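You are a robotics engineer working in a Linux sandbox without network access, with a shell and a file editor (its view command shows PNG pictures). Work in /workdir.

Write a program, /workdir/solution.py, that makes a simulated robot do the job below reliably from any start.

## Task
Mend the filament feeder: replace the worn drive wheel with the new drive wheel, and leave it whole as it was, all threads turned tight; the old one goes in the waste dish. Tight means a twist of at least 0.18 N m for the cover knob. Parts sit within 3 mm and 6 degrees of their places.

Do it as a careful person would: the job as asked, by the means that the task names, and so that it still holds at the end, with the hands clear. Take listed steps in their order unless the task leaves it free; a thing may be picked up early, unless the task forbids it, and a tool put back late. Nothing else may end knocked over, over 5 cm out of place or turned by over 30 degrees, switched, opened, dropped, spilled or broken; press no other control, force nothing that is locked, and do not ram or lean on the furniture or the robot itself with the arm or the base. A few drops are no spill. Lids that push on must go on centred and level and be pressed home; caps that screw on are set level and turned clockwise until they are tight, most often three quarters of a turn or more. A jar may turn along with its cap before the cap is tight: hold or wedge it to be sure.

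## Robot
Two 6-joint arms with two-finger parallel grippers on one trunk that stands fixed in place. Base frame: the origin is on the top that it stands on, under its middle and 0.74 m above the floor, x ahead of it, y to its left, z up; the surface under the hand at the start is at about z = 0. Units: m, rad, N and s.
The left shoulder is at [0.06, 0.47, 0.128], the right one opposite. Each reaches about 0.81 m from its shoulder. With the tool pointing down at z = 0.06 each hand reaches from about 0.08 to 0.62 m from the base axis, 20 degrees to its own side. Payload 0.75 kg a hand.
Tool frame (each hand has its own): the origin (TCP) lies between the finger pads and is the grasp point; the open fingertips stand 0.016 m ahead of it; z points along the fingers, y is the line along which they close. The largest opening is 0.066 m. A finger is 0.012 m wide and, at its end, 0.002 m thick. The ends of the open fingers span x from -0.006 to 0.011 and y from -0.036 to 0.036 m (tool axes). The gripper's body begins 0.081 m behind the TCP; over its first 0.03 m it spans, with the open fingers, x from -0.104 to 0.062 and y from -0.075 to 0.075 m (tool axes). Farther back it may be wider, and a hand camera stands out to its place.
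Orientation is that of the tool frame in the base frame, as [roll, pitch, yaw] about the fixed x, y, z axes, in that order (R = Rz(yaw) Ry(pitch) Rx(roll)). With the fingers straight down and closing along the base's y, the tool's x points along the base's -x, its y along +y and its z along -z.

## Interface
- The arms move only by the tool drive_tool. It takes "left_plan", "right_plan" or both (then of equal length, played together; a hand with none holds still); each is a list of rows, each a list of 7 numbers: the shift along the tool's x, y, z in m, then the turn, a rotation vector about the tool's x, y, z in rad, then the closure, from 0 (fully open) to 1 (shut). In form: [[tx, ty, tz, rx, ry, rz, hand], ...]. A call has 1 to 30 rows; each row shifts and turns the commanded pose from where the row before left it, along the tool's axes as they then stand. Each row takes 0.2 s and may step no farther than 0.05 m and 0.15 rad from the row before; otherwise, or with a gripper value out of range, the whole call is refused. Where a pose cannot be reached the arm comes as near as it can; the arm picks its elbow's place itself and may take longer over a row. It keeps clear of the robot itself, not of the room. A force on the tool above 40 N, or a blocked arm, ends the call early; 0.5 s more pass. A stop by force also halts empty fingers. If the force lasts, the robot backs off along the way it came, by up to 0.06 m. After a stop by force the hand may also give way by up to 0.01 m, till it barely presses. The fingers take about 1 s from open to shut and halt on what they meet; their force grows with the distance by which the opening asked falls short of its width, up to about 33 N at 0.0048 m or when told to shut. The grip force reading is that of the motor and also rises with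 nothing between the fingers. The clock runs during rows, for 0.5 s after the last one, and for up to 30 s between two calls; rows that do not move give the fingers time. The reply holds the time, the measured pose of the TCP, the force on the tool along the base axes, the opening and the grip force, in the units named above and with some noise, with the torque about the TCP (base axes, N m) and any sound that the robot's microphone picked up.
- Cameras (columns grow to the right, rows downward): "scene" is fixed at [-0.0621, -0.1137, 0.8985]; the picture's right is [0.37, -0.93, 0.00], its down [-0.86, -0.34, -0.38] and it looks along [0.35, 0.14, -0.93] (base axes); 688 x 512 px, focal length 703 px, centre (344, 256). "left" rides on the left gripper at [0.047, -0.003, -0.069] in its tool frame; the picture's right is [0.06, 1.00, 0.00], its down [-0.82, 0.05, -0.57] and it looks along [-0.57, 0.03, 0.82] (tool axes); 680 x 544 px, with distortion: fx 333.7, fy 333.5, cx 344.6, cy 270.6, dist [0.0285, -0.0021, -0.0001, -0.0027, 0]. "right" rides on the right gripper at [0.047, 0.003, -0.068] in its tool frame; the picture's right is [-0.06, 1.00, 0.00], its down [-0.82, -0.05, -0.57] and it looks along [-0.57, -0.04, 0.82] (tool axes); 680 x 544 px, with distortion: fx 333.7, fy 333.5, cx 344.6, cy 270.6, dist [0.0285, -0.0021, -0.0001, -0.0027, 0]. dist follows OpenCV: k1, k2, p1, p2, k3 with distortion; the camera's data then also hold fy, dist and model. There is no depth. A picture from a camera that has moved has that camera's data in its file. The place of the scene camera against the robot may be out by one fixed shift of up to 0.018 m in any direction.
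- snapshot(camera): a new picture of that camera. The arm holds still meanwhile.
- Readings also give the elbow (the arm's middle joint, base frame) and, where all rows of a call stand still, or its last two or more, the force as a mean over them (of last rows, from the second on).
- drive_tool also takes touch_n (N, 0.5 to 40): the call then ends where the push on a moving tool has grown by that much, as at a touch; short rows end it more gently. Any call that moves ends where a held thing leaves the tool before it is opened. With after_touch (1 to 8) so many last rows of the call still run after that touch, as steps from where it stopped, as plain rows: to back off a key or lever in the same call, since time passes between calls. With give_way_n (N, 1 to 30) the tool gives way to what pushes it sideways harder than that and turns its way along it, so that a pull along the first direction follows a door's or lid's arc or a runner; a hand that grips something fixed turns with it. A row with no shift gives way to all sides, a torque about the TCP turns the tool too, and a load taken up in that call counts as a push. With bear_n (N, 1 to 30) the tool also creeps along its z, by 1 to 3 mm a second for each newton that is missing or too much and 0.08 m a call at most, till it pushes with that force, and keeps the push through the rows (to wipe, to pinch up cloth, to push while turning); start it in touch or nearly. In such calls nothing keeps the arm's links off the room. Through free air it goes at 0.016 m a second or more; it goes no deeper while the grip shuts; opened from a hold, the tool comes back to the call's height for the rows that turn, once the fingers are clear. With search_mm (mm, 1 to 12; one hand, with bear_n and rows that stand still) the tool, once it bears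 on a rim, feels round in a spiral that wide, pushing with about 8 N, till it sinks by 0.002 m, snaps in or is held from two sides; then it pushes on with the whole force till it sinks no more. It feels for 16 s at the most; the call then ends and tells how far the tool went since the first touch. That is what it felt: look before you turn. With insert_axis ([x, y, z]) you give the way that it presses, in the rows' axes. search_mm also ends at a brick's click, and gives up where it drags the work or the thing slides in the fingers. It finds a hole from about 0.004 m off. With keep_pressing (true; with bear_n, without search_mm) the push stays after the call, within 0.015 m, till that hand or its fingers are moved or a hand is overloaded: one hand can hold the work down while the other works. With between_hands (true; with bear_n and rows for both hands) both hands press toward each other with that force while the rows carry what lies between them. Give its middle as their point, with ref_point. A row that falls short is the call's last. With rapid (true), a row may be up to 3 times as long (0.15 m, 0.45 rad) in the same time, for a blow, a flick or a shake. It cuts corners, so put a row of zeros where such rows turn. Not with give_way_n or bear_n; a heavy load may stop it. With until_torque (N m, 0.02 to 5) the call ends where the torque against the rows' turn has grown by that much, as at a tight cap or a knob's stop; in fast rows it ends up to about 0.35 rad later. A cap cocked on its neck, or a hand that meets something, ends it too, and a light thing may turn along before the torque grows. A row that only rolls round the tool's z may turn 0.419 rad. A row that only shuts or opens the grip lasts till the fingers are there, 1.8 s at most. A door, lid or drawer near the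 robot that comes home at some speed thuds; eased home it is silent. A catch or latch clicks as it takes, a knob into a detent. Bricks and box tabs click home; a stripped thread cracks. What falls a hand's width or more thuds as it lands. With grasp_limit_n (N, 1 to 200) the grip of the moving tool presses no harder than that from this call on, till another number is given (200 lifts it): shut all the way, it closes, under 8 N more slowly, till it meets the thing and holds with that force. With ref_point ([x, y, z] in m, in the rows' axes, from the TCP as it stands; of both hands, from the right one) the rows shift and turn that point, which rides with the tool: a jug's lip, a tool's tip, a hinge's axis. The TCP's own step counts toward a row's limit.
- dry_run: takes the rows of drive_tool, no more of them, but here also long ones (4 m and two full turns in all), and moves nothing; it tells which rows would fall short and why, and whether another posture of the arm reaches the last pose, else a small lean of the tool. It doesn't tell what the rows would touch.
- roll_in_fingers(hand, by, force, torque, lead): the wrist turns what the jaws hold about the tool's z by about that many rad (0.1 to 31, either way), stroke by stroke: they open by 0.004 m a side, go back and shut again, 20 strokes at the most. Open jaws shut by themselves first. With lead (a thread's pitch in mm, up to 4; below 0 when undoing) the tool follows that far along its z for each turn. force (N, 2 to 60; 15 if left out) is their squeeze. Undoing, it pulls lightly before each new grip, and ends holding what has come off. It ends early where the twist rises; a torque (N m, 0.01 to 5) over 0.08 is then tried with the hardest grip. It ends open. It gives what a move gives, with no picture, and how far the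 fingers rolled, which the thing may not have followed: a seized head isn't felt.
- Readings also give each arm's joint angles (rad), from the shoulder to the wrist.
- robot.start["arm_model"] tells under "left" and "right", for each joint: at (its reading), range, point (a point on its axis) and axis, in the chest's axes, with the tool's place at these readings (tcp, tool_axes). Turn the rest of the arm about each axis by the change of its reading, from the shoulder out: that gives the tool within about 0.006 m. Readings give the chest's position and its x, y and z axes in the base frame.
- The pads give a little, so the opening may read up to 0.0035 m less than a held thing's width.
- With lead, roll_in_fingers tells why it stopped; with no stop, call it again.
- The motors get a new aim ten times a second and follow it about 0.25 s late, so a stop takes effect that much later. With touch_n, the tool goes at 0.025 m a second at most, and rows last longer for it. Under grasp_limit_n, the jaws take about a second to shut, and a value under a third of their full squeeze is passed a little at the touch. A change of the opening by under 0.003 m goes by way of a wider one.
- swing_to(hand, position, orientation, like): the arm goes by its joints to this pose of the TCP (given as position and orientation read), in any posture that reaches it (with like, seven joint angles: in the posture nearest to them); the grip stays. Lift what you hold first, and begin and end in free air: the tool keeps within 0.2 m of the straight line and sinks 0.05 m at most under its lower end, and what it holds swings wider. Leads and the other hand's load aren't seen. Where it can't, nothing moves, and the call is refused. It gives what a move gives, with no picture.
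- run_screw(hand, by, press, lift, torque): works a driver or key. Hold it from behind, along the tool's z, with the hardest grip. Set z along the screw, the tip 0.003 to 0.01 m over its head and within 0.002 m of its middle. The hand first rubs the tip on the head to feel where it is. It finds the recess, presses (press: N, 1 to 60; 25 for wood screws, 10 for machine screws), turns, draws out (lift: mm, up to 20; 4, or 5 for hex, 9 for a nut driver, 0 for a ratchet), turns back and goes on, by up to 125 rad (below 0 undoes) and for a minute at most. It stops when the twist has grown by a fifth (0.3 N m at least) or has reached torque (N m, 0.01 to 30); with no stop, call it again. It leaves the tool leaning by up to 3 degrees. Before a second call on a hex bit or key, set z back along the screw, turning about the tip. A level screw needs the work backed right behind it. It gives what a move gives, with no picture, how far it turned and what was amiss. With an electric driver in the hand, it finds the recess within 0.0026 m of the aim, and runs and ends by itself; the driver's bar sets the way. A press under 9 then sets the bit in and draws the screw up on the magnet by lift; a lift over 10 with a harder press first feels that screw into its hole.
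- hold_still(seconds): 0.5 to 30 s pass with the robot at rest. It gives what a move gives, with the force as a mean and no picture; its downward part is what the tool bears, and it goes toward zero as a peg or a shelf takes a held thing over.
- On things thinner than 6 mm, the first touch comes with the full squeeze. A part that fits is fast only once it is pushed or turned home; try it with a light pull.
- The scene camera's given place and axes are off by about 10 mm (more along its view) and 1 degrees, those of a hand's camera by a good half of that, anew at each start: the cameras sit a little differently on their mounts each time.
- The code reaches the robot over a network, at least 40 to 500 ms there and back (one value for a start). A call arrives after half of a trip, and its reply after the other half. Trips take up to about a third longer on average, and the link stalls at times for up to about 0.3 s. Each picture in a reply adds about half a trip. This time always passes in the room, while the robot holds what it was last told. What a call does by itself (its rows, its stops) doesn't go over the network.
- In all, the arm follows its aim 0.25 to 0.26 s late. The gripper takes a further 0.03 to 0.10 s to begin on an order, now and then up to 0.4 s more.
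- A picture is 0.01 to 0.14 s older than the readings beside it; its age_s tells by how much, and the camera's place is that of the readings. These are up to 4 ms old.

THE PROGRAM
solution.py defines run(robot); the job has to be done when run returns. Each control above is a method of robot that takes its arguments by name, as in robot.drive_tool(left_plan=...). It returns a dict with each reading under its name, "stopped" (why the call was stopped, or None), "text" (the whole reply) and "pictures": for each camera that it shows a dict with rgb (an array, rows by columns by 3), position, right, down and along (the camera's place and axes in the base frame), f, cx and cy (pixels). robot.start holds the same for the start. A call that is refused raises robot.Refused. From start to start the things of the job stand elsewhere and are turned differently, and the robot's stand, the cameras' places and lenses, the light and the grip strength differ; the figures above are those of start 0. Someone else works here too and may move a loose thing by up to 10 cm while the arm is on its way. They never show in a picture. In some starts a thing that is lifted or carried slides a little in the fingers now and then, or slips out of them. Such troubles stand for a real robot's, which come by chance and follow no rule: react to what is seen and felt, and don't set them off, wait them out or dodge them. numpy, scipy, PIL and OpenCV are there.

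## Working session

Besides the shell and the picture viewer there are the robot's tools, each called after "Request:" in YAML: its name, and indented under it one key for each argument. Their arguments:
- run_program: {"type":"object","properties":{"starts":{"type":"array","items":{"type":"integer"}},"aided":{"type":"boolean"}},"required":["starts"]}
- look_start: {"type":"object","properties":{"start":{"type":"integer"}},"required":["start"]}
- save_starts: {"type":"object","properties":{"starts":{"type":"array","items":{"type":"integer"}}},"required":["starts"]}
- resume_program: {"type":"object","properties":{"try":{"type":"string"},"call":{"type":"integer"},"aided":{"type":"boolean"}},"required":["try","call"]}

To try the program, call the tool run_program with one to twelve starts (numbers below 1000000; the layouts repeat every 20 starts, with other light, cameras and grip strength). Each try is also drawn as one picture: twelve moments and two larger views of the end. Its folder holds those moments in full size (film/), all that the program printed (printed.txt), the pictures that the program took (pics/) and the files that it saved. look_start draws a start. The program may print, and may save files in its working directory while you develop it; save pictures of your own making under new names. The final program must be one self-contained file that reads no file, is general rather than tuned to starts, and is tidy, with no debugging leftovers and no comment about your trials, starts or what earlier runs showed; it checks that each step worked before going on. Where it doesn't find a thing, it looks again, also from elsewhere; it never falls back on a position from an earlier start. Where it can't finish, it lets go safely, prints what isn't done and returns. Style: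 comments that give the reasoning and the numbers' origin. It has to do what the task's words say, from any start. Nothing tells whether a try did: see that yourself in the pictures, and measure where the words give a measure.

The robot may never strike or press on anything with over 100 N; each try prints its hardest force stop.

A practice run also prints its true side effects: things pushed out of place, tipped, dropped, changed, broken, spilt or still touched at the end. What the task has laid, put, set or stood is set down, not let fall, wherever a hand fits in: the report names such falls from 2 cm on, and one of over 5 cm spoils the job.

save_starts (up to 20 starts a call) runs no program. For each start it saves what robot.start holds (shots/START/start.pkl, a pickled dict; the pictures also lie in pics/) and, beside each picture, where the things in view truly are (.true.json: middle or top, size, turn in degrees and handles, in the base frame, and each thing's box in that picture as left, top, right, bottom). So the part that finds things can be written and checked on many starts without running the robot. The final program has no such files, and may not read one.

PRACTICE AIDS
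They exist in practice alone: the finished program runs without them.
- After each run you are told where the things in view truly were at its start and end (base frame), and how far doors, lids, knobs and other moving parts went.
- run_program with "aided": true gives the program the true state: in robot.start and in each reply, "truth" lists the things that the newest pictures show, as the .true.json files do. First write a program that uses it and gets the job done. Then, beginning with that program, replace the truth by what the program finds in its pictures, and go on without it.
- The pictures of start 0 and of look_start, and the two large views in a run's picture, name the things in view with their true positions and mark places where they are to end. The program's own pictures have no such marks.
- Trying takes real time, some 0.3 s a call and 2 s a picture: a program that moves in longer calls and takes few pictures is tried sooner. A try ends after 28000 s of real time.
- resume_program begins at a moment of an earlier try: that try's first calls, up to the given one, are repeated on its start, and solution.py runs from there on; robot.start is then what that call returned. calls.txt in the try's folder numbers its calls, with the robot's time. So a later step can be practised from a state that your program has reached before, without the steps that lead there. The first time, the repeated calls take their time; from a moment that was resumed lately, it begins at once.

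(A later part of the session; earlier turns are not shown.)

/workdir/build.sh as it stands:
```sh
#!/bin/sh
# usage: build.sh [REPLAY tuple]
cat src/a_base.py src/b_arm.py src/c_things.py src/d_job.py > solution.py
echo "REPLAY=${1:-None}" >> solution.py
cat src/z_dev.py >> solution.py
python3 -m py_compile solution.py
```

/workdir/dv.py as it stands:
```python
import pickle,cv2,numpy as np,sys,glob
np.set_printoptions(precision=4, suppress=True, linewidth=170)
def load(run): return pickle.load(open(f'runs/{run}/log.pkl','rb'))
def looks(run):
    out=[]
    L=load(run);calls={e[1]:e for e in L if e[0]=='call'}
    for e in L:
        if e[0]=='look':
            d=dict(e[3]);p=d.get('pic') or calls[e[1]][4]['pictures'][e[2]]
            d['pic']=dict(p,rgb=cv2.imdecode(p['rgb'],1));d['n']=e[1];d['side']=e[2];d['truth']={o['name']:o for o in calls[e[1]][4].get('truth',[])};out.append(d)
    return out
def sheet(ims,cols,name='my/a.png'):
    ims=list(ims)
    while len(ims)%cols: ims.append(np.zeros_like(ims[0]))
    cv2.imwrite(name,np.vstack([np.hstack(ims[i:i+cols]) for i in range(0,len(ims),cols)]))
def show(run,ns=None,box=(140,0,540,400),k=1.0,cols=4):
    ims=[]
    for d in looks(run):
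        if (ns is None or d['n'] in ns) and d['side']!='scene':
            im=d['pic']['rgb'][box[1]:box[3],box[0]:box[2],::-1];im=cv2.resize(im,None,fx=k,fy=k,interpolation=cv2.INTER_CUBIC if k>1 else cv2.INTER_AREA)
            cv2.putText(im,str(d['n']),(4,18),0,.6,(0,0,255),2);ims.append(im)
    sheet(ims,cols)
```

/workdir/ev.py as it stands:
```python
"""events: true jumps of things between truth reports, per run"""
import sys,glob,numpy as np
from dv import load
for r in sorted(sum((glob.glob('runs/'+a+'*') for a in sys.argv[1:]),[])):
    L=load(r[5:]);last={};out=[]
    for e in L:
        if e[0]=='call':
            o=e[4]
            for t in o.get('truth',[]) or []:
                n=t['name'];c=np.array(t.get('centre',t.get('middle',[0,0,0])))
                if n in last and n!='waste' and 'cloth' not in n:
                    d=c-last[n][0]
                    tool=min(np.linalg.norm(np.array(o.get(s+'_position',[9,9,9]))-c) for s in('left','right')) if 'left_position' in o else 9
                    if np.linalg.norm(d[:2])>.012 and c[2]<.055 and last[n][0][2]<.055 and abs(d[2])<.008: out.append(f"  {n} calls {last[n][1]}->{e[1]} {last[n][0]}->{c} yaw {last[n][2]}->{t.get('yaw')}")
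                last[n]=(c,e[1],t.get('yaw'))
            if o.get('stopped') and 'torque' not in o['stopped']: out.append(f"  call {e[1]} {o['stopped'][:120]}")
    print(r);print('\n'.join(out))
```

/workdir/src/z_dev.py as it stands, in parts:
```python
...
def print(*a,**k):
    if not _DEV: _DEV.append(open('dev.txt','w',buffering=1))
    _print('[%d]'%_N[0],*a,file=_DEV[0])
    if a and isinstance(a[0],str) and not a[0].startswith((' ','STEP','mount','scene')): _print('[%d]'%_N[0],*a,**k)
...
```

View /workdir/my/a.png

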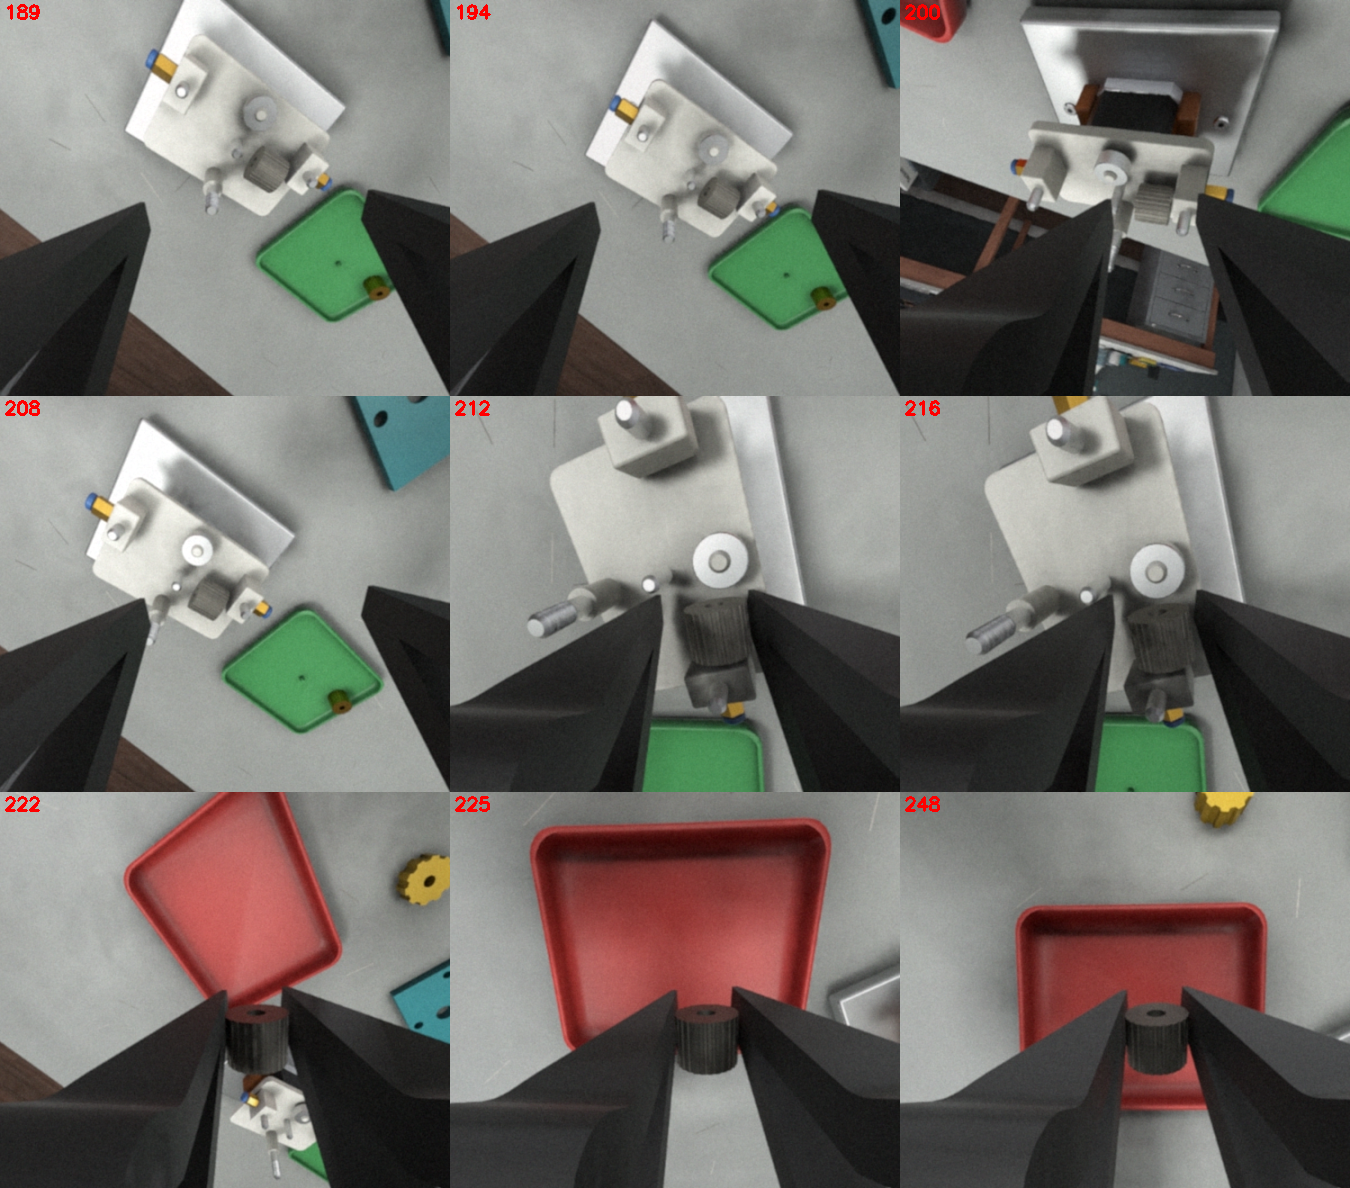

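```bash
cd /workdir && ./build.sh && echo ok
```

```text
ok
```

Request:
run_program:
  starts: [300,301,302,303,307,308,310,311,312,313,316,318]
  aided: true

```text
start 300: the program ran to its end; ended at 685 s after 497 calls; force stops 0; side effects: none; picture: runs/034_start300/film.png
truly, at the start (base frame, m): filament feeder middle [0.204, 0.061, 0.05], turned 53.0 degrees; new drive wheel middle [0.347, 0.132, 0.008], turned 132.0 degrees; feeder cover middle [0.205, 0.06, 0.082], turned 53.0 degrees; cover knob middle [0.22, 0.048, 0.092], turned 53.0 degrees; worn drive wheel middle [0.204, 0.061, 0.068], turned 53.0 degrees; waste top [0.293, -0.105, 0.004], turned 18.0 degrees; waste dish middle [0.293, -0.105, 0.011], turned 18.0 degrees; spares dish middle [0.24, 0.253, 0.007], turned 99.0 degrees
truly, at the end (base frame, m): filament feeder middle [0.211, 0.051, 0.05], turned 54.0 degrees; new drive wheel middle [0.211, 0.051, 0.068], turned 131.0 degrees; feeder cover middle [0.211, 0.051, 0.082], turned 54.0 degrees; cover knob middle [0.227, 0.039, 0.092], turned -131.0 degrees; worn drive wheel middle [0.293, -0.103, 0.012], turned 21.0 degrees; waste top [0.293, -0.104, 0.004], turned 18.0 degrees; spares dish middle [0.24, 0.253, 0.007], turned 99.0 degrees; waste dish middle [0.293, -0.104, 0.011], turned 18.0 degrees
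[497] Done.

start 301: the program ran to its end; ended at 797 s after 440 calls; force stops 0; side effects: none; picture: runs/034_start301/film.png
truly, at the start (base frame, m): filament feeder middle [0.211, -0.014, 0.05], turned 120.0 degrees; new drive wheel middle [0.227, 0.134, 0.008], turned 85.0 degrees; feeder cover middle [0.212, -0.013, 0.082], turned 120.0 degrees; cover knob middle [0.228, -0.004, 0.092], turned 120.0 degrees; worn drive wheel middle [0.211, -0.014, 0.068], turned 120.0 degrees; waste top [0.269, -0.185, 0.004], turned 72.0 degrees; spares dish middle [0.325, 0.2, 0.007], turned 67.0 degrees; waste dish middle [0.269, -0.185, 0.011], turned 72.0 degrees
truly, at the end (base frame, m): filament feeder middle [0.223, -0.015, 0.05], turned 123.0 degrees; new drive wheel middle [0.223, -0.015, 0.068], turned -105.0 degrees; feeder cover middle [0.224, -0.014, 0.082], turned 123.0 degrees; cover knob middle [0.24, -0.003, 0.092], turned -162.0 degrees; worn drive wheel middle [0.27, -0.179, 0.012], turned 138.0 degrees; waste top [0.27, -0.183, 0.004], turned 72.0 degrees; spares dish middle [0.325, 0.2, 0.007], turned 67.0 degrees; waste dish middle [0.27, -0.183, 0.011], turned 72.0 degrees
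[266] Trouble: the cover is not where it was.
[440] Done.

start 302: the program ran to its end; ended at 581 s after 438 calls; force stops 0; side effects: none; picture: runs/034_start302/film.png
truly, at the start (base frame, m): filament feeder middle [0.209, -0.031, 0.05], turned 59.0 degrees; new drive wheel middle [0.064, 0.184, 0.008], turned 18.0 degrees; feeder cover middle [0.21, -0.031, 0.082], turned 59.0 degrees; cover knob middle [0.226, -0.042, 0.092], turned 59.0 degrees; worn drive wheel middle [0.209, -0.031, 0.068], turned 59.0 degrees; waste top [0.192, -0.23, 0.004], turned 87.0 degrees; spares dish middle [0.213, 0.242, 0.007], turned 97.0 degrees; waste dish middle [0.192, -0.23, 0.011], turned 87.0 degrees
truly, at the end (base frame, m): filament feeder middle [0.216, -0.037, 0.05], turned 57.0 degrees; new drive wheel middle [0.216, -0.037, 0.068], turned 72.0 degrees; feeder cover middle [0.217, -0.037, 0.082], turned 57.0 degrees; cover knob middle [0.233, -0.048, 0.092], turned 139.0 degrees; worn drive wheel middle [0.195, -0.224, 0.012], turned -91.0 degrees; waste top [0.193, -0.228, 0.004], turned 87.0 degrees; spares dish middle [0.213, 0.242, 0.007], turned 97.0 degrees; waste dish middle [0.193, -0.228, 0.011], turned 87.0 degrees
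[438] Done.

start 303: the program ran to its end; ended at 915 s after 544 calls; force stops 0; side effects: none; picture: runs/034_start303/film.png
truly, at the start (base frame, m): filament feeder middle [0.167, -0.008, 0.05], turned 99.0 degrees; new drive wheel middle [0.274, 0.238, 0.008], turned -49.0 degrees; feeder cover middle [0.168, -0.008, 0.082], turned 99.0 degrees; cover knob middle [0.188, -0.005, 0.092], turned 99.0 degrees; worn drive wheel middle [0.167, -0.008, 0.068], turned 99.0 degrees; waste top [0.155, -0.229, 0.004], turned 75.0 degrees; spares dish middle [0.145, 0.211, 0.007], turned 107.0 degrees; waste dish middle [0.155, -0.229, 0.011], turned 75.0 degrees
truly, at the end (base frame, m): filament feeder middle [0.178, -0.01, 0.05], turned 97.0 degrees; new drive wheel middle [0.178, -0.01, 0.068], turned 24.0 degrees; feeder cover middle [0.178, -0.01, 0.082], turned 97.0 degrees; cover knob middle [0.198, -0.008, 0.092], turned -174.0 degrees; worn drive wheel middle [0.148, -0.23, 0.012], turned 94.0 degrees; waste top [0.155, -0.228, 0.004], turned 75.0 degrees; waste dish middle [0.155, -0.228, 0.011], turned 75.0 degrees; spares dish middle [0.145, 0.211, 0.007], turned 107.0 degrees; cloth tray middle [-0.038, -0.725, 0.013], turned 90.0 degrees
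[149] Trouble: the right arm stopped: stopped in row 6 (right hand): the held thing left the tool; the commanded pose is now the measured one.
[498] Trouble: the knob does not get tight.
[544] Done.

start 307: the program ran to its end; ended at 592 s after 431 calls; force stops 0; side effects: none; picture: runs/034_start307/film.png
truly, at the start (base frame, m): filament feeder middle [0.214, -0.014, 0.05], turned 118.0 degrees; new drive wheel middle [0.226, 0.235, 0.008], turned -170.0 degrees; feeder cover middle [0.215, -0.014, 0.082], turned 118.0 degrees; cover knob middle [0.232, -0.005, 0.092], turned 118.0 degrees; worn drive wheel middle [0.214, -0.014, 0.068], turned 118.0 degrees; waste top [0.227, -0.291, 0.004], turned 96.0 degrees; spares dish middle [0.303, 0.139, 0.007], turned 83.0 degrees; waste dish middle [0.227, -0.291, 0.011], turned 96.0 degrees
truly, at the end (base frame, m): filament feeder middle [0.218, -0.019, 0.05], turned 116.0 degrees; new drive wheel middle [0.218, -0.019, 0.068], turned 97.0 degrees; feeder cover middle [0.219, -0.018, 0.082], turned 116.0 degrees; cover knob middle [0.237, -0.01, 0.092], turned 138.0 degrees; worn drive wheel middle [0.227, -0.287, 0.012], turned 94.0 degrees; waste top [0.228, -0.29, 0.004], turned 96.0 degrees; waste dish middle [0.228, -0.29, 0.011], turned 96.0 degrees; spares dish middle [0.303, 0.139, 0.007], turned 83.0 degrees
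[431] Done.

start 308: the program ran to its end; ended at 745 s after 570 calls; force stops 0; side effects: none; picture: runs/034_start308/film.png
truly, at the start (base frame, m): filament feeder middle [0.145, 0.0, 0.05], turned -54.0 degrees; new drive wheel middle [0.079, -0.213, 0.008], turned -143.0 degrees; feeder cover middle [0.144, 0.0, 0.082], turned -54.0 degrees; cover knob middle [0.128, -0.012, 0.092], turned -54.0 degrees; worn drive wheel middle [0.145, 0.0, 0.068], turned -54.0 degrees; waste top [0.141, 0.213, 0.004], turned -89.0 degrees; waste dish middle [0.141, 0.213, 0.011], turned -89.0 degrees; spares dish middle [0.212, -0.3, 0.007], turned -83.0 degrees
truly, at the end (base frame, m): filament feeder middle [0.135, -0.002, 0.05], turned -58.0 degrees; new drive wheel middle [0.135, -0.002, 0.068], turned 171.0 degrees; feeder cover middle [0.135, -0.003, 0.082], turned -59.0 degrees; cover knob middle [0.118, -0.013, 0.092], turned 10.0 degrees; worn drive wheel middle [0.145, 0.21, 0.012], turned -100.0 degrees; waste top [0.141, 0.212, 0.004], turned -89.0 degrees; spares dish middle [0.212, -0.3, 0.007], turned -83.0 degrees; cloth tray middle [0.388, 0.675, 0.013], turned -90.0 degrees; waste dish middle [0.141, 0.212, 0.011], turned -89.0 degrees
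[570] Done.

start 310: the program ran to its end; ended at 797 s after 495 calls; force stops 0; side effects: none; picture: runs/034_start310/film.png
truly, at the start (base frame, m): filament feeder middle [0.233, -0.06, 0.05], turned 49.0 degrees; new drive wheel middle [0.254, 0.157, 0.014], turned -22.0 degrees; feeder cover middle [0.233, -0.061, 0.082], turned 49.0 degrees; cover knob middle [0.248, -0.074, 0.092], turned 49.0 degrees; worn drive wheel middle [0.233, -0.06, 0.068], turned 49.0 degrees; waste top [0.252, -0.237, 0.004], turned 82.0 degrees; spares dish middle [0.226, 0.142, 0.007], turned 106.0 degrees; waste dish middle [0.252, -0.237, 0.011], turned 82.0 degrees
truly, at the end (base frame, m): filament feeder middle [0.241, -0.062, 0.05], turned 55.0 degrees; new drive wheel middle [0.241, -0.062, 0.068], turned 110.0 degrees; feeder cover middle [0.242, -0.062, 0.082], turned 55.0 degrees; cover knob middle [0.258, -0.074, 0.092], turned 82.0 degrees; worn drive wheel middle [0.253, -0.231, 0.012], turned -104.0 degrees; waste top [0.253, -0.236, 0.004], turned 82.0 degrees; waste dish middle [0.253, -0.236, 0.011], turned 82.0 degrees; spares dish middle [0.226, 0.142, 0.007], turned 106.0 degrees
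[495] Done.

start 311: the program ran to its end; ended at 729 s after 455 calls; force stops 0; side effects: none; picture: runs/034_start311/film.png
truly, at the start (base frame, m): filament feeder middle [0.326, 0.031, 0.05], turned -50.0 degrees; new drive wheel middle [0.29, -0.163, 0.008], turned 20.0 degrees; feeder cover middle [0.325, 0.03, 0.082], turned -50.0 degrees; cover knob middle [0.31, 0.018, 0.092], turned -50.0 degrees; worn drive wheel middle [0.326, 0.031, 0.068], turned -50.0 degrees; waste top [0.13, 0.172, 0.004], turned -78.0 degrees; waste dish middle [0.13, 0.172, 0.011], turned -78.0 degrees; spares dish middle [0.174, -0.294, 0.007], turned -112.0 degrees
truly, at the end (base frame, m): filament feeder middle [0.322, 0.031, 0.05], turned -54.0 degrees; new drive wheel middle [0.322, 0.031, 0.068], turned -8.0 degrees; feeder cover middle [0.321, 0.03, 0.082], turned -54.0 degrees; cover knob middle [0.305, 0.019, 0.092], turned -48.0 degrees; worn drive wheel middle [0.126, 0.172, 0.012], turned 104.0 degrees; waste top [0.13, 0.17, 0.004], turned -78.0 degrees; spares dish middle [0.174, -0.294, 0.007], turned -112.0 degrees; cloth tray middle [0.388, 0.675, 0.013], turned -90.0 degrees; green wiping cloth middle [0.106, 0.682, 0.023], its own corners [[0.066, 0.787, 0.002], [0.071, 0.699, 0.001], [0.17, 0.603, 0.001], [0.078, 0.728, 0.024]], 18% lying open; waste dish middle [0.13, 0.17, 0.011], turned -78.0 degrees
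[455] Done.

start 312: the program ran to its end; ended at 859 s after 490 calls; force stops 0; side effects: none; picture: runs/034_start312/film.png
truly, at the start (base frame, m): filament feeder middle [0.228, -0.024, 0.05], turned 139.0 degrees; new drive wheel middle [0.219, 0.183, 0.008], turned 71.0 degrees; feeder cover middle [0.228, -0.023, 0.082], turned 139.0 degrees; cover knob middle [0.241, -0.008, 0.092], turned 139.0 degrees; worn drive wheel middle [0.228, -0.024, 0.068], turned 139.0 degrees; waste top [0.302, -0.221, 0.004], turned 101.0 degrees; spares dish middle [0.309, 0.177, 0.007], turned 77.0 degrees; waste dish middle [0.302, -0.221, 0.011], turned 101.0 degrees
truly, at the end (base frame, m): filament feeder middle [0.228, -0.022, 0.05], turned 138.0 degrees; new drive wheel middle [0.229, -0.022, 0.068], turned -53.0 degrees; feeder cover middle [0.23, -0.021, 0.082], turned 138.0 degrees; cover knob middle [0.242, -0.007, 0.092], turned 167.0 degrees; worn drive wheel middle [0.307, -0.222, 0.012], turned 117.0 degrees; waste top [0.303, -0.22, 0.004], turned 101.0 degrees; waste dish middle [0.303, -0.22, 0.011], turned 101.0 degrees; spares dish middle [0.309, 0.177, 0.007], turned 77.0 degrees
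[255] Trouble: the cover is not where it was.
[490] Done.

start 313: the program ran to its end; ended at 771 s after 536 calls; force stops 0; side effects: none; picture: runs/034_start313/film.png
truly, at the start (base frame, m): filament feeder middle [0.36, -0.088, 0.05], turned 72.0 degrees; new drive wheel middle [0.128, 0.223, 0.008], turned 152.0 degrees; feeder cover middle [0.361, -0.088, 0.082], turned 72.0 degrees; cover knob middle [0.379, -0.094, 0.092], turned 72.0 degrees; worn drive wheel middle [0.36, -0.088, 0.068], turned 72.0 degrees; waste top [0.247, -0.253, 0.004], turned 68.0 degrees; spares dish middle [0.276, 0.187, 0.007], turned 73.0 degrees; waste dish middle [0.247, -0.253, 0.011], turned 68.0 degrees
truly, at the end (base frame, m): filament feeder middle [0.365, -0.093, 0.05], turned 68.0 degrees; new drive wheel middle [0.365, -0.093, 0.068], turned -96.0 degrees; feeder cover middle [0.366, -0.093, 0.082], turned 69.0 degrees; cover knob middle [0.384, -0.101, 0.092], turned -75.0 degrees; worn drive wheel middle [0.251, -0.247, 0.012], turned 77.0 degrees; waste top [0.248, -0.252, 0.004], turned 68.0 degrees; waste dish middle [0.248, -0.252, 0.011], turned 68.0 degrees; spares dish middle [0.276, 0.187, 0.007], turned 73.0 degrees
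[150] Trouble: the right arm stopped: stopped in row 3 (right hand): the held thing left the tool; the commanded pose is now the measured one.
[165] Trouble: the fingers missed the cover.
[277] Trouble: the new wheel is not where it was.
[536] Done.

start 316: the program ran to its end; ended at 897 s after 512 calls; force stops 0; side effects: none; picture: runs/034_start316/film.png
truly, at the start (base frame, m): filament feeder middle [0.229, -0.051, 0.05], turned 39.0 degrees; new drive wheel middle [0.339, 0.189, 0.008], turned 176.0 degrees; feeder cover middle [0.23, -0.052, 0.082], turned 39.0 degrees; cover knob middle [0.242, -0.067, 0.092], turned 39.0 degrees; worn drive wheel middle [0.229, -0.051, 0.068], turned 39.0 degrees; waste top [0.25, -0.217, 0.004], turned 67.0 degrees; waste dish middle [0.25, -0.217, 0.011], turned 67.0 degrees; spares dish middle [0.231, 0.167, 0.007], turned 61.0 degrees
truly, at the end (base frame, m): filament feeder middle [0.24, -0.055, 0.05], turned 44.0 degrees; new drive wheel middle [0.24, -0.055, 0.068], turned -18.0 degrees; feeder cover middle [0.241, -0.056, 0.082], turned 44.0 degrees; cover knob middle [0.254, -0.07, 0.092], turned 106.0 degrees; worn drive wheel middle [0.252, -0.214, 0.012], turned -113.0 degrees; waste top [0.25, -0.216, 0.004], turned 67.0 degrees; waste dish middle [0.25, -0.216, 0.011], turned 67.0 degrees; spares dish middle [0.231, 0.167, 0.007], turned 61.0 degrees
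[224] Trouble: the left arm stopped: stopped in row 7 (left hand): the held thing left the tool; the commanded pose is now the measured one.
[237] Trouble: a place is beyond the left arm's reach.
[253] Trouble: the fingers missed the new wheel.
[272] Trouble: the left arm stopped: stopped in row 1 (left hand): the held thing left the tool; the commanded pose is now the measured one.
[512] Done.

start 318: the program ran to its end; ended at 808 s after 466 calls; force stops 0; side effects: none; picture: runs/034_start318/film.png
truly, at the start (base frame, m): filament feeder middle [0.308, -0.013, 0.05], turned 108.0 degrees; new drive wheel middle [0.28, 0.18, 0.014], turned 58.0 degrees; feeder cover middle [0.309, -0.012, 0.082], turned 108.0 degrees; cover knob middle [0.328, -0.007, 0.092], turned 108.0 degrees; worn drive wheel middle [0.308, -0.013, 0.068], turned 108.0 degrees; waste top [0.261, -0.168, 0.004], turned 88.0 degrees; spares dish middle [0.298, 0.14, 0.007], turned 102.0 degrees; waste dish middle [0.261, -0.168, 0.011], turned 88.0 degrees
truly, at the end (base frame, m): filament feeder middle [0.314, -0.018, 0.05], turned 108.0 degrees; new drive wheel middle [0.314, -0.019, 0.068], turned 156.0 degrees; feeder cover middle [0.315, -0.018, 0.082], turned 108.0 degrees; cover knob middle [0.333, -0.012, 0.092], turned 178.0 degrees; worn drive wheel middle [0.263, -0.164, 0.012], turned 89.0 degrees; waste top [0.262, -0.167, 0.004], turned 88.0 degrees; waste dish middle [0.262, -0.167, 0.011], turned 88.0 degrees; spares dish middle [0.298, 0.141, 0.007], turned 102.0 degrees
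[466] Done.
```

```bash
cd /workdir; cp -r src old/src_5; for s in 300 301 302 303 307 308 310 311 312 313 316 318; do echo "== $s"; grep -E "pressed|final|turned" runs/034_start$s/dev.txt | cut -c1-110; done | head -170
```

```text
== 300
[452]   pressed [-2.9, 9.4, 18.4] -0.12 0.0255
[453]   final False -15.4 0.27 [0.1, 3.2, 14.8]
[457]   turned 6.1
[461]   pressed [2.3, -6.8, 17.5] 0.03 0.0259
[462]   final False -15.9 0.25 [-1.2, 3.4, 11.4]
[465]   turned 2.7
[470]   pressed [0.2, -1.9, 19.1] 0.04 0.0259
[471]   final False -16.1 0.23 [0.0, -2.4, 16.1]
[474]   turned 0.6
[477]   pressed [0.6, -0.9, 18.8] 0.01 0.0259
[478]   final False -15.5 0.32 [-3.2, 6.0, 11.6]
[481]   turned 0.8
[484]   pressed [1.1, -4.6, 17.9] -0.01 0.0259
[485]   final False -15.6 0.31 [0.3, -3.6, 17.3]
[488]   turned 0.7
[491]   pressed [1.4, -4.8, 17.4] -0.01 0.0259
[492]   final True -15.6 0.34 [-1.0, 1.6, 12.1]
[495]   turned 0.6
== 301
[427]   pressed [2.2, 3.8, 20.8] -0.08 0.0258
[428]   final False 15.4 0.31 [-1.6, -2.2, 14.0]
[431]   turned 14.7
[433]   pressed [1.3, 1.5, 20.1] 0.25 0.0258
[434]   final True 16.6 0.34 [-2.6, -8.6, 10.0]
[438]   turned 1.2
== 302
[417]   pressed [-0.7, 0.2, 19.0] -0.01 0.0256
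[418]   final False 15.8 0.32 [-2.5, -8.9, 11.2]
[421]   turned 15.5
[423]   pressed [1.1, -1.1, 18.9] 0.3 0.0256
[424]   final False 17.5 0.18 [-3.1, -10.8, 10.2]
[428]   turned 3.7
[431]   pressed [0.8, 1.4, 17.2] -0.02 0.025
[432]   final True 2.8 -0.13 [-3.1, -4.8, -5.1]
[436]   turned 0.1
== 303
[437]   pressed [-0.4, 2.3, 19.6] -0.1 0.0257
[438]   final False 15.4 0.2 [-1.0, -2.4, 15.0]
[441]   turned 10.9
[445]   pressed [0.6, 1.0, 15.0] -0.14 0.0257
[446]   final False 15.6 0.31 [0.0, -3.0, 9.1]
[450]   turned 1.3
[454]   pressed [0.4, 3.2, 17.3] -0.05 0.0257
[455]   final True 6.6 -0.1 [-1.3, 1.7, -0.6]
[459]   turned 3.8
[464]   pressed [0.1, 2.5, 19.7] -0.08 0.0257
[465]   final False 16.1 0.19 [0.5, 1.7, 16.8]
[469]   turned 0.5
[473]   pressed [-0.8, 4.2, 18.8] 0.03 0.0254
[474]   final False 16.7 0.21 [0.4, -6.3, 10.5]
[477]   turned 2.7
[480]   pressed [1.3, 2.7, 17.6] -0.07 0.0257
[481]   final False 16.4 0.1 [0.4, -2.3, 9.5]
[484]   turned 0.5
[487]   pressed [0.9, 3.6, 16.9] -0.12 0.0257
[488]   final False 16.8 0.05 [-1.3, -6.1, 8.1]
[491]   turned 0.4
[494]   pressed [0.0, 3.3, 17.9] 0.01 0.0257
[495]   final False 16.1 0.14 [-1.0, -10.6, 6.9]
[498]   turned 0.3
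[524]   pressed [-0.5, -3.4, 13.6] 0.02 0.0257
[525]   final False 16.3 0.2 [-1.6, -10.3, 8.9]
[528]   turned 0.4
[531]   pressed [-1.4, -4.6, 14.4] -0.04 0.0257
[532]   final False 15.9 0.3 [-1.3, -6.9, 10.4]
[535]   turned 0.5
[538]   pressed [-0.8, 4.8, 17.7] -0.1 0.0257
[539]   final True 15.4 0.34 [-1.9, -9.4, 7.3]
[542]   turned 0.5
== 307
[418]   pressed [1.8, 3.3, 19.9] 0.07 0.0256
[419]   final True 15.6 0.36 [0.6, 0.6, 16.0]
[423]   turned 14.9
[425]   pressed [1.1, 2.7, 20.0] 0.07 0.0252
[426]   final True 3.2 -0.09 [-0.1, 2.2, 2.9]
[429]   turned 2.9
== 308
[550]   pressed [-0.9, 3.0, 21.8] 0.01 0.0252
[551]   final False 15.7 0.31 [-0.5, -3.0, 15.4]
[554]   turned 15.3
[558]   pressed [-0.6, 2.3, 18.8] 0.04 0.0252
[559]   final True 5.9 -0.04 [0.8, 3.9, 2.6]
[562]   turned 5.6
[564]   pressed [-1.5, 0.2, 21.9] -0.05 0.0252
[565]   final True 1.1 -0.11 [0.6, 5.0, 2.7]
[568]   turned 0.6
== 310
[473]   pressed [0.7, 0.3, 21.9] -0.05 0.0253
[474]   final False 15.3 0.32 [0.2, 0.2, 19.6]
[477]   turned 9.1
[481]   pressed [-1.2, -3.2, 13.2] -0.07 0.0253
[482]   final True 13.0 -0.13 [-2.3, -2.9, 0.1]
[485]   turned 7.9
[489]   pressed [-0.6, -1.4, 20.5] -0.02 0.0253
[490]   final True 7.1 -0.04 [-1.9, -3.3, -0.2]
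[493]   turned 0.8
== 311
[434]   pressed [-3.6, 5.1, 14.9] 0.05 0.0252
[435]   final True -15.5 0.39 [-1.3, 0.5, 14.4]
[438]   turned 15.0
[440]   pressed [2.8, -5.0, 18.7] 0.34 0.0252
[441]   final True -16.6 0.58 [-1.6, -1.0, 19.0]
[445]   turned 10.4
[449]   pressed [5.1, -8.7, 17.1] -0.03 0.0254
[450]   final True -4.9 -0.04 [2.1, -3.7, 2.1]
[453]   turned 0.0
== 312
[467]   pressed [-2.7, -4.8, 15.1] 0.02 0.0257
[468]   final False 15.9 0.27 [0.7, -2.6, 15.8]
[472]   turned 13.9
[475]   pressed [0.3, 4.4, 18.5] -0.03 0.0255
[476]   final True 5.0 -0.02 [1.9, 5.3, 4.3]
[479]   turned 3.7
[484]   pressed [2.0, 6.8, 18.1] -0.01 0.0253
[485]   final True 2.3 -0.06 [2.2, 5.5, 3.5]
[488]   turned 1.7
== 313
[523]   pressed [0.6, -0.5, 17.6] 0.01 0.0256
[524]   final True 15.5 0.01 [-5.6, -6.3, -0.1]
[528]   turned 15.4
[530]   pressed [-1.6, -0.7, 17.8] -0.05 0.0252
[531]   final True 2.1 -0.08 [-4.8, -6.5, 0.3]
[534]   turned 1.2
== 316
[500]   pressed [0.2, 1.3, 22.2] -0.1 0.0252
[501]   final True 15.4 0.02 [-1.7, -3.0, 0.5]
[504]   turned 14.1
[506]   pressed [-0.3, -1.6, 21.3] -0.07 0.0252
[507]   final True 3.2 -0.03 [-0.9, -2.9, 0.0]
[510]   turned 1.9
== 318
[416]   pressed [5.0, 9.8, 13.4] -0.14 0.0257
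[417]   final False 15.8 0.15 [-3.5, -7.0, 2.9]
[421]   turned 9.8
[425]   pressed [3.1, 5.8, 7.7] -0.02 0.0257
[426]   final False 15.9 0.18 [-1.7, -3.0, 5.3]
[429]   turned 6.4
[432]   pressed [5.8, 9.8, 12.1] 0.01 0.0257
[433]   final False 15.7 0.28 [1.8, 3.0, 10.2]
[436]   turned 0.8
[439]   pressed [7.2, 10.6, 11.8] -0.01 0.0257
[440]   final False 15.9 0.3 [-1.5, -4.1, 4.0]
[443]   turned 0.9
[446]   pressed [3.5, 7.8, 11.9] 0.0 0.0257
[447]   final False 16.2 0.25 [3.3, 4.7, 6.0]
[450]   turned 0.8
[453]   pressed [4.5, 8.2, 12.3] -0.01 0.0257
[454]   final False 15.9 0.33 [-6.5, -13.3, -0.8]
[457]   turned 0.8
[460]   pressed [4.1, 8.7, 11.5] -0.03 0.0257
[461]   final True 15.7 0.35 [-3.4, -7.2, -0.2]
[464]   turned 0.8
```

```bash
cd /workdir && for s in 300 303 308 313 316; do echo "== $s"; grep -E "STEP|Trouble" runs/034_start$s/dev.txt | cut -c1-60 | tr '\n' ';'; echo; done; python3 ev.py 034 | cut -c1-160
```

```text
== 300
[14] STEP knob on its seat;[120] STEP knob in the hand;[136] STEP cover on its seat;[153] STEP cover in the hand;[169] STEP worn wheel on its seat;[187] STEP worn wheel in the hand;[206] STEP new wheel on the table;[225] STEP new wheel on the table;[239] STEP new wheel in the hand;[268] STEP cover on the table;[282] STEP cover in the hand;[311] STEP knob on the table;[324] STEP knob in the hand;[346] STEP knob on its seat;
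== 303
[14] STEP knob on its seat;[116] STEP knob in the hand;[133] STEP cover on its seat;[149] Trouble: the right arm stopped: stopped in row 6 (righ;[151] STEP cover astray;[155] STEP cover on its seat;[171] STEP cover in the hand;[188] STEP worn wheel on its seat;[205] STEP worn wheel in the hand;[222] STEP new wheel on the table;[236] STEP new wheel in the hand;[266] STEP cover on the table;[281] STEP cover in the hand;[313] STEP knob on the table;[326] STEP knob in the hand;[349] STEP knob on its seat;[498] Trouble: the knob does not get tight.;[504] STEP knob astray;[507] STEP knob on its seat;
== 308
[13] STEP knob on its seat;[191] STEP knob in the hand;[208] STEP cover on its seat;[228] STEP cover in the hand;[247] STEP worn wheel on its seat;[267] STEP worn wheel in the hand;[286] STEP new wheel on the table;[300] STEP new wheel in the hand;[328] STEP cover on the table;[342] STEP cover in the hand;[372] STEP knob on the table;[389] STEP knob in the hand;[414] STEP knob on its seat;
== 313
[13] STEP knob on its seat;[113] STEP knob in the hand;[130] STEP cover on its seat;[147] STEP cover in the hand;[150] Trouble: the right arm stopped: stopped in row 3 (righ;[152] STEP cover astray;[165] Trouble: the fingers missed the cover.;[167] STEP cover astray;[171] STEP cover on its seat;[187] STEP cover in the hand;[204] STEP worn wheel on its seat;[221] STEP worn wheel in the hand;[239] STEP new wheel on the table;[253] STEP new wheel in the hand;[268] STEP new wheel on the table;[277] Trouble: the new wheel is not where it was.;[279] STEP new wheel on the table;[283] STEP new wheel on the table;[298] STEP new wheel in the hand;[313] STEP new wheel on the table;[328] STEP new wheel in the hand;[352] STEP cover on the table;[366] STEP cover in the hand;[396] STEP knob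 on the table;[409] STEP knob in the hand;[434] STEP knob on its seat;
== 316
[13] STEP knob on its seat;[125] STEP knob in the hand;[140] STEP cover on its seat;[157] STEP cover in the hand;[174] STEP worn wheel on its seat;[191] STEP worn wheel in the hand;[209] STEP new wheel on the table;[223] STEP new wheel in the hand;[224] Trouble: the left arm stopped: stopped in row 7 (left ;[226] STEP new wheel astray;[237] Trouble: a place is beyond the left arm's reach.;[239] STEP new wheel on the table;[253] Trouble: the fingers missed the new wheel.;[255] STEP new wheel on the table;[269] STEP new wheel in the hand;[272] Trouble: the left arm stopped: stopped in row 1 (left ;[274] STEP new wheel astray;[285] STEP new wheel on the table;[302] STEP new wheel in the hand;[324] STEP cover on the table;[339] STEP cover in the hand;[368] STEP knob on the table;[381] STEP knob in the hand;[402] STEP knob on its seat;
runs/034_start300

runs/034_start301
  feeder cover calls 264->265 [ 0.381 -0.268  0.004]->[ 0.426 -0.318  0.004] yaw -9.0->-9.0
runs/034_start302

runs/034_start303
  call 149 stopped in row 6 (right hand): the held thing left the tool; the commanded pose is now the measured one
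  call 258 stopped in row 6 (left hand): it sank and bears again, or is held from two sides; the commanded pose is now the measured
  call 306 stopped in row 6 (right hand): it sank and bears again, or is held from two sides; the commanded pose is now the measure
runs/034_start307
  call 320 stopped in row 6 (right hand): it sank and bears again, or is held from two sides; the commanded pose is now the measure
runs/034_start308

runs/034_start310

runs/034_start311

runs/034_start312
  feeder cover calls 253->254 [ 0.373 -0.066  0.004]->[ 0.413 -0.04   0.004] yaw 61.0->61.0
  feeder cover calls 254->255 [ 0.413 -0.04   0.004]->[ 0.449 -0.016  0.004] yaw 61.0->61.0
runs/034_start313
  call 150 stopped in row 3 (right hand): the held thing left the tool; the commanded pose is now the measured one
  new drive wheel calls 275->276 [0.244 0.001 0.008]->[0.268 0.02  0.008] yaw 117.0->118.0
  new drive wheel calls 276->277 [0.268 0.02  0.008]->[0.289 0.037 0.008] yaw 118.0->118.0
  new drive wheel calls 277->278 [0.289 0.037 0.008]->[0.315 0.058 0.008] yaw 118.0->115.0
runs/034_start316
  new drive wheel calls 223->224 [0.338 0.187 0.008]->[0.317 0.113 0.009] yaw 175.0->158.0
  call 224 stopped in row 7 (left hand): the held thing left the tool; the commanded pose is now the measured one
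  new drive wheel calls 251->252 [0.317 0.113 0.009]->[0.353 0.1   0.009] yaw 158.0->-23.0
  new drive wheel calls 270->271 [0.353 0.101 0.009]->[0.377 0.097 0.008] yaw -24.0->-19.0
  call 272 stopped in row 1 (left hand): the held thing left the tool; the commanded pose is now the measured one
runs/034_start318
  call 320 stopped in row 6 (right hand): it sank and bears again, or is held from two sides; the commanded pose is now the measure
```

```bash
cd /workdir && cat > tq.py <<'EOF'
import sys,numpy as np
from dv import load
run,a,b=sys.argv[1],int(sys.argv[2]),int(sys.argv[3])
for e in load(run):
    if e[0]=='call' and a<=e[1]<=b and e[2]=='drive_tool':
        o=e[4];side='left' if 'left_plan' in e[3] else 'right';rows=np.array(e[3][side+'_plan'])
        t={x['name']:x for x in o.get('truth',[])}
        k,f=t.get('cover knob',{}),t.get('filament feeder',{})
        print(e[1],'n%2d roll %6.1f dz %5.1f'%(len(rows),np.degrees(rows[:,5].sum()),rows[:,2].sum()*1000),'q6 %6.1f'%np.degrees(o[side+'_joint angles'][6]),'tw %5.2f'%o[side+'_torque'][2],'Fz %5.1f'%o[side+'_force'][2],'w %.4f'%o[side+'_gripper_width'],'g',o[side+'_grasp_force'],'knob-feeder',k.get('yaw',0)-f.get('yaw',0),'feeder',f.get('yaw'),(o['stopped'] or '')[:60])
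EOF
python3 tq.py 034_start303 425 480; python3 -c "
from dv import load
L=load('034_start303')
for e in L[-4:]:
    if e[0]=='call': print(e[4].get('truth'));break
"; cat runs/034_start303/printed.txt | tail
```

```text
425 n 2 roll    0.0 dz   0.0 q6 -110.7 tw  0.00 Fz   1.7 w 0.0257 g 32.8 knob-feeder -61.0 feeder 98.0 
426 n30 roll  180.0 dz   0.0 q6   68.9 tw  0.08 Fz   1.4 w 0.0257 g 32.8 knob-feeder -241.0 feeder 98.0 
427 n 2 roll    0.0 dz   0.0 q6   69.1 tw  0.02 Fz   2.0 w 0.0389 g 0.0 knob-feeder -241.0 feeder 98.0 
428 n 9 roll -180.0 dz   0.0 q6 -110.3 tw -0.05 Fz   1.7 w 0.0389 g 0.0 knob-feeder -241.0 feeder 98.0 
430 n 2 roll   -3.1 dz -13.4 q6 -113.5 tw -0.05 Fz   0.2 w 0.0389 g 0.1 knob-feeder -241.0 feeder 98.0 
431 n 2 roll    1.0 dz   7.6 q6 -113.0 tw  0.07 Fz  -1.8 w 0.0389 g 0.0 knob-feeder -241.0 feeder 98.0 
432 n 2 roll    0.0 dz   0.0 q6 -113.0 tw -0.06 Fz  -0.2 w 0.0257 g 32.7 knob-feeder -241.0 feeder 98.0 
433 n30 roll  180.0 dz   0.0 q6 -103.7 tw -0.16 Fz   1.5 w 0.0257 g 32.8 knob-feeder -250.0 feeder 98.0 stopped in row 3 (right hand): the torque grew by the amount
434 n 2 roll    0.0 dz   0.0 q6 -104.2 tw -0.01 Fz   1.5 w 0.0389 g 0.0 knob-feeder -250.0 feeder 98.0 
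436 n 2 roll    0.0 dz   0.0 q6 -104.2 tw  0.02 Fz   0.8 w 0.0257 g 33.1 knob-feeder -250.0 feeder 98.0 
437 n 2 roll   -0.7 dz  19.1 q6 -104.3 tw -0.10 Fz  19.6 w 0.0257 g 33.7 knob-feeder -250.0 feeder 98.0 
438 n13 roll   17.2 dz   0.0 q6  -88.9 tw  0.20 Fz  15.0 w 0.0257 g 33.3 knob-feeder -261.0 feeder 98.0 
439 n 2 roll    0.2 dz -18.4 q6  -88.6 tw  0.15 Fz   0.0 w 0.0257 g 33.5 knob-feeder -261.0 feeder 98.0 
440 n 2 roll    0.0 dz   0.0 q6  -87.8 tw  0.01 Fz   0.9 w 0.0389 g 0.1 knob-feeder -261.0 feeder 98.0 
442 n 2 roll   -4.1 dz   6.6 q6  -91.7 tw  0.01 Fz  -2.2 w 0.0389 g 0.0 knob-feeder -261.0 feeder 98.0 
443 n 2 roll   -0.9 dz -21.5 q6  -92.5 tw -0.03 Fz  -5.9 w 0.0389 g 0.1 knob-feeder -261.0 feeder 98.0 
444 n 2 roll    0.0 dz   0.0 q6  -92.7 tw -0.07 Fz  -0.8 w 0.0257 g 33.2 knob-feeder -261.0 feeder 99.0 
445 n 2 roll   -0.4 dz  28.2 q6  -92.8 tw -0.14 Fz  15.0 w 0.0257 g 32.4 knob-feeder -261.0 feeder 99.0 
446 n13 roll   17.2 dz   0.0 q6  -77.1 tw  0.31 Fz   9.1 w 0.0251 g 32.6 knob-feeder -262.0 feeder 99.0 
447 n 2 roll    0.1 dz -17.7 q6  -76.5 tw  0.20 Fz   5.2 w 0.0251 g 33.1 knob-feeder -262.0 feeder 99.0 
448 n 2 roll    0.0 dz   0.0 q6  -75.8 tw -0.01 Fz   1.4 w 0.0383 g 0.1 knob-feeder -262.0 feeder 99.0 
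449 n 3 roll  -36.0 dz   0.0 q6 -111.4 tw  0.00 Fz   1.4 w 0.0383 g 0.1 knob-feeder -262.0 feeder 99.0 
451 n 4 roll  -17.0 dz   8.1 q6 -128.9 tw -0.01 Fz  -3.2 w 0.0383 g 0.0 knob-feeder -262.0 feeder 99.0 
452 n 2 roll   -0.2 dz  -0.6 q6 -128.9 tw  0.04 Fz  -2.9 w 0.0383 g 0.1 knob-feeder -262.0 feeder 99.0 
453 n 2 roll    0.0 dz   0.0 q6 -128.9 tw -0.01 Fz   8.6 w 0.0257 g 33.8 knob-feeder -262.0 feeder 99.0 
454 n 2 roll   -0.0 dz  11.8 q6 -128.9 tw -0.05 Fz  17.3 w 0.0257 g 33.1 knob-feeder -262.0 feeder 99.0 
455 n13 roll   17.2 dz   0.0 q6 -122.3 tw -0.10 Fz  -0.6 w 0.0257 g 32.7 knob-feeder -266.0 feeder 99.0 stopped in row 7 (right hand): the torque grew by the amount
456 n 2 roll   -0.0 dz  -0.0 q6 -122.3 tw -0.09 Fz  -0.5 w 0.0257 g 32.5 knob-feeder -266.0 feeder 99.0 
457 n 2 roll    0.0 dz   0.0 q6 -122.8 tw -0.03 Fz  -0.5 w 0.0389 g 0.1 knob-feeder -266.0 feeder 99.0 
458 n 3 roll   36.0 dz   0.0 q6  -86.9 tw  0.04 Fz  -0.5 w 0.0389 g 0.0 knob-feeder -266.0 feeder 99.0 
460 n 2 roll   -2.2 dz   6.8 q6  -89.1 tw  0.01 Fz  -2.7 w 0.0389 g 0.0 knob-feeder -266.0 feeder 99.0 
461 n 2 roll    0.1 dz -21.9 q6  -89.2 tw -0.04 Fz  -1.1 w 0.0389 g 0.0 knob-feeder -266.0 feeder 99.0 
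462 n 2 roll   -0.4 dz  14.5 q6  -89.2 tw  0.02 Fz   1.8 w 0.0389 g 0.0 knob-feeder -266.0 feeder 99.0 
463 n 2 roll    0.0 dz   0.0 q6  -89.2 tw -0.09 Fz   1.8 w 0.0257 g 32.8 knob-feeder -266.0 feeder 99.0 
464 n 2 roll   -0.0 dz  18.1 q6  -89.2 tw -0.08 Fz  19.7 w 0.0257 g 33.2 knob-feeder -266.0 feeder 99.0 
465 n13 roll   17.2 dz   0.0 q6  -73.0 tw  0.19 Fz  16.8 w 0.0251 g 32.8 knob-feeder -266.0 feeder 99.0 
466 n 2 roll    0.0 dz -17.3 q6  -72.4 tw  0.07 Fz  -0.4 w 0.0251 g 33.1 knob-feeder -266.0 feeder 99.0 
467 n 2 roll    0.0 dz   0.0 q6  -72.1 tw  0.02 Fz  -0.3 w 0.0383 g 0.0 knob-feeder -266.0 feeder 99.0 
468 n 3 roll  -36.0 dz   0.0 q6 -107.6 tw -0.04 Fz  -0.2 w 0.0383 g 0.0 knob-feeder -266.0 feeder 99.0 
470 n 4 roll  -16.7 dz   5.6 q6 -124.6 tw -0.01 Fz  -3.0 w 0.0383 g 0.0 knob-feeder -266.0 feeder 99.0 
471 n 2 roll   -0.0 dz -21.3 q6 -124.9 tw  0.00 Fz  -3.2 w 0.0383 g 0.1 knob-feeder -266.0 feeder 99.0 
472 n 2 roll    0.0 dz   0.0 q6 -124.7 tw -0.01 Fz  -1.1 w 0.0257 g 32.8 knob-feeder -267.0 feeder 100.0 
473 n 2 roll   -0.3 dz  28.2 q6 -125.2 tw  0.03 Fz  18.8 w 0.0254 g 33.4 knob-feeder -267.0 feeder 100.0 
474 n13 roll   17.2 dz   0.0 q6 -108.6 tw  0.21 Fz  10.5 w 0.0248 g 32.8 knob-feeder -269.0 feeder 100.0 
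475 n 2 roll    0.1 dz -18.8 q6 -108.4 tw  0.10 Fz   3.3 w 0.0248 g 32.9 knob-feeder -269.0 feeder 100.0 
476 n 2 roll    0.0 dz   0.0 q6 -108.0 tw  0.10 Fz  -1.2 w 0.0380 g 0.1 knob-feeder -269.0 feeder 100.0 
478 n 4 roll  -14.0 dz  10.3 q6 -121.6 tw  0.03 Fz  -0.6 w 0.0380 g 0.0 knob-feeder -269.0 feeder 100.0 
479 n 2 roll    0.0 dz   0.0 q6 -121.8 tw  0.03 Fz   4.0 w 0.0257 g 33.0 knob-feeder -269.0 feeder 100.0 
480 n 2 roll   -0.2 dz  11.5 q6 -121.9 tw -0.07 Fz  17.6 w 0.0257 g 33.1 knob-feeder -269.0 feeder 100.0 
[{'name': 'filament feeder', 'centre': [0.178, -0.01, 0.05], 'size': [0.11, 0.09, 0.099], 'yaw': 97.0, 'tilt': 0, 'foot_top_z': [0.0, 0.099]}, {'name': 'new drive wheel', 'centre': [0.178, -0.01, 0.068], 'size': [0.018, 0.018, 0.015], 'yaw': 24.0, 'tilt': 0, 'foot_top_z': [0.06, 0.075]}, {'name': 'feeder cover', 'centre': [0.178, -0.01, 0.082], 'size': [0.08, 0.052, 0.008], 'yaw': 97.0, 'tilt': 0, 'foot_top_z': [0.078, 0.086]}, {'name': 'cover knob', 'centre': [0.198, -0.008, 0.092], 'size': [0.027, 0.027, 0.013], 'yaw': -174.0, 'tilt': 0, 'foot_top_z': [0.086, 0.099]}, {'name': 'waste', 'top': [0.155, -0.228, 0.004], 'size': [0.114, 0.094], 'yaw': 75.0}, {'name': 'waste dish', 'centre': [0.155, -0.228, 0.011], 'size': [0.12, 0.1, 0.022], 'yaw': 75.0, 'tilt': 0, 'foot_top_z': [0.0, 0.022]}, {'name': 'spares dish', 'centre': [0.145, 0.211, 0.007], 'size': [0.12, 0.1, 0.013], 'yaw': 107.0, 'tilt': 0, 'foot_top_z': [0.0, 0.013]}]
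[149] Trouble: the right arm stopped: stopped in row 6 (right hand): the held thing left the tool; the commanded pose is now the measured one.
[498] Trouble: the knob does not get tight.
[544] Done.
```

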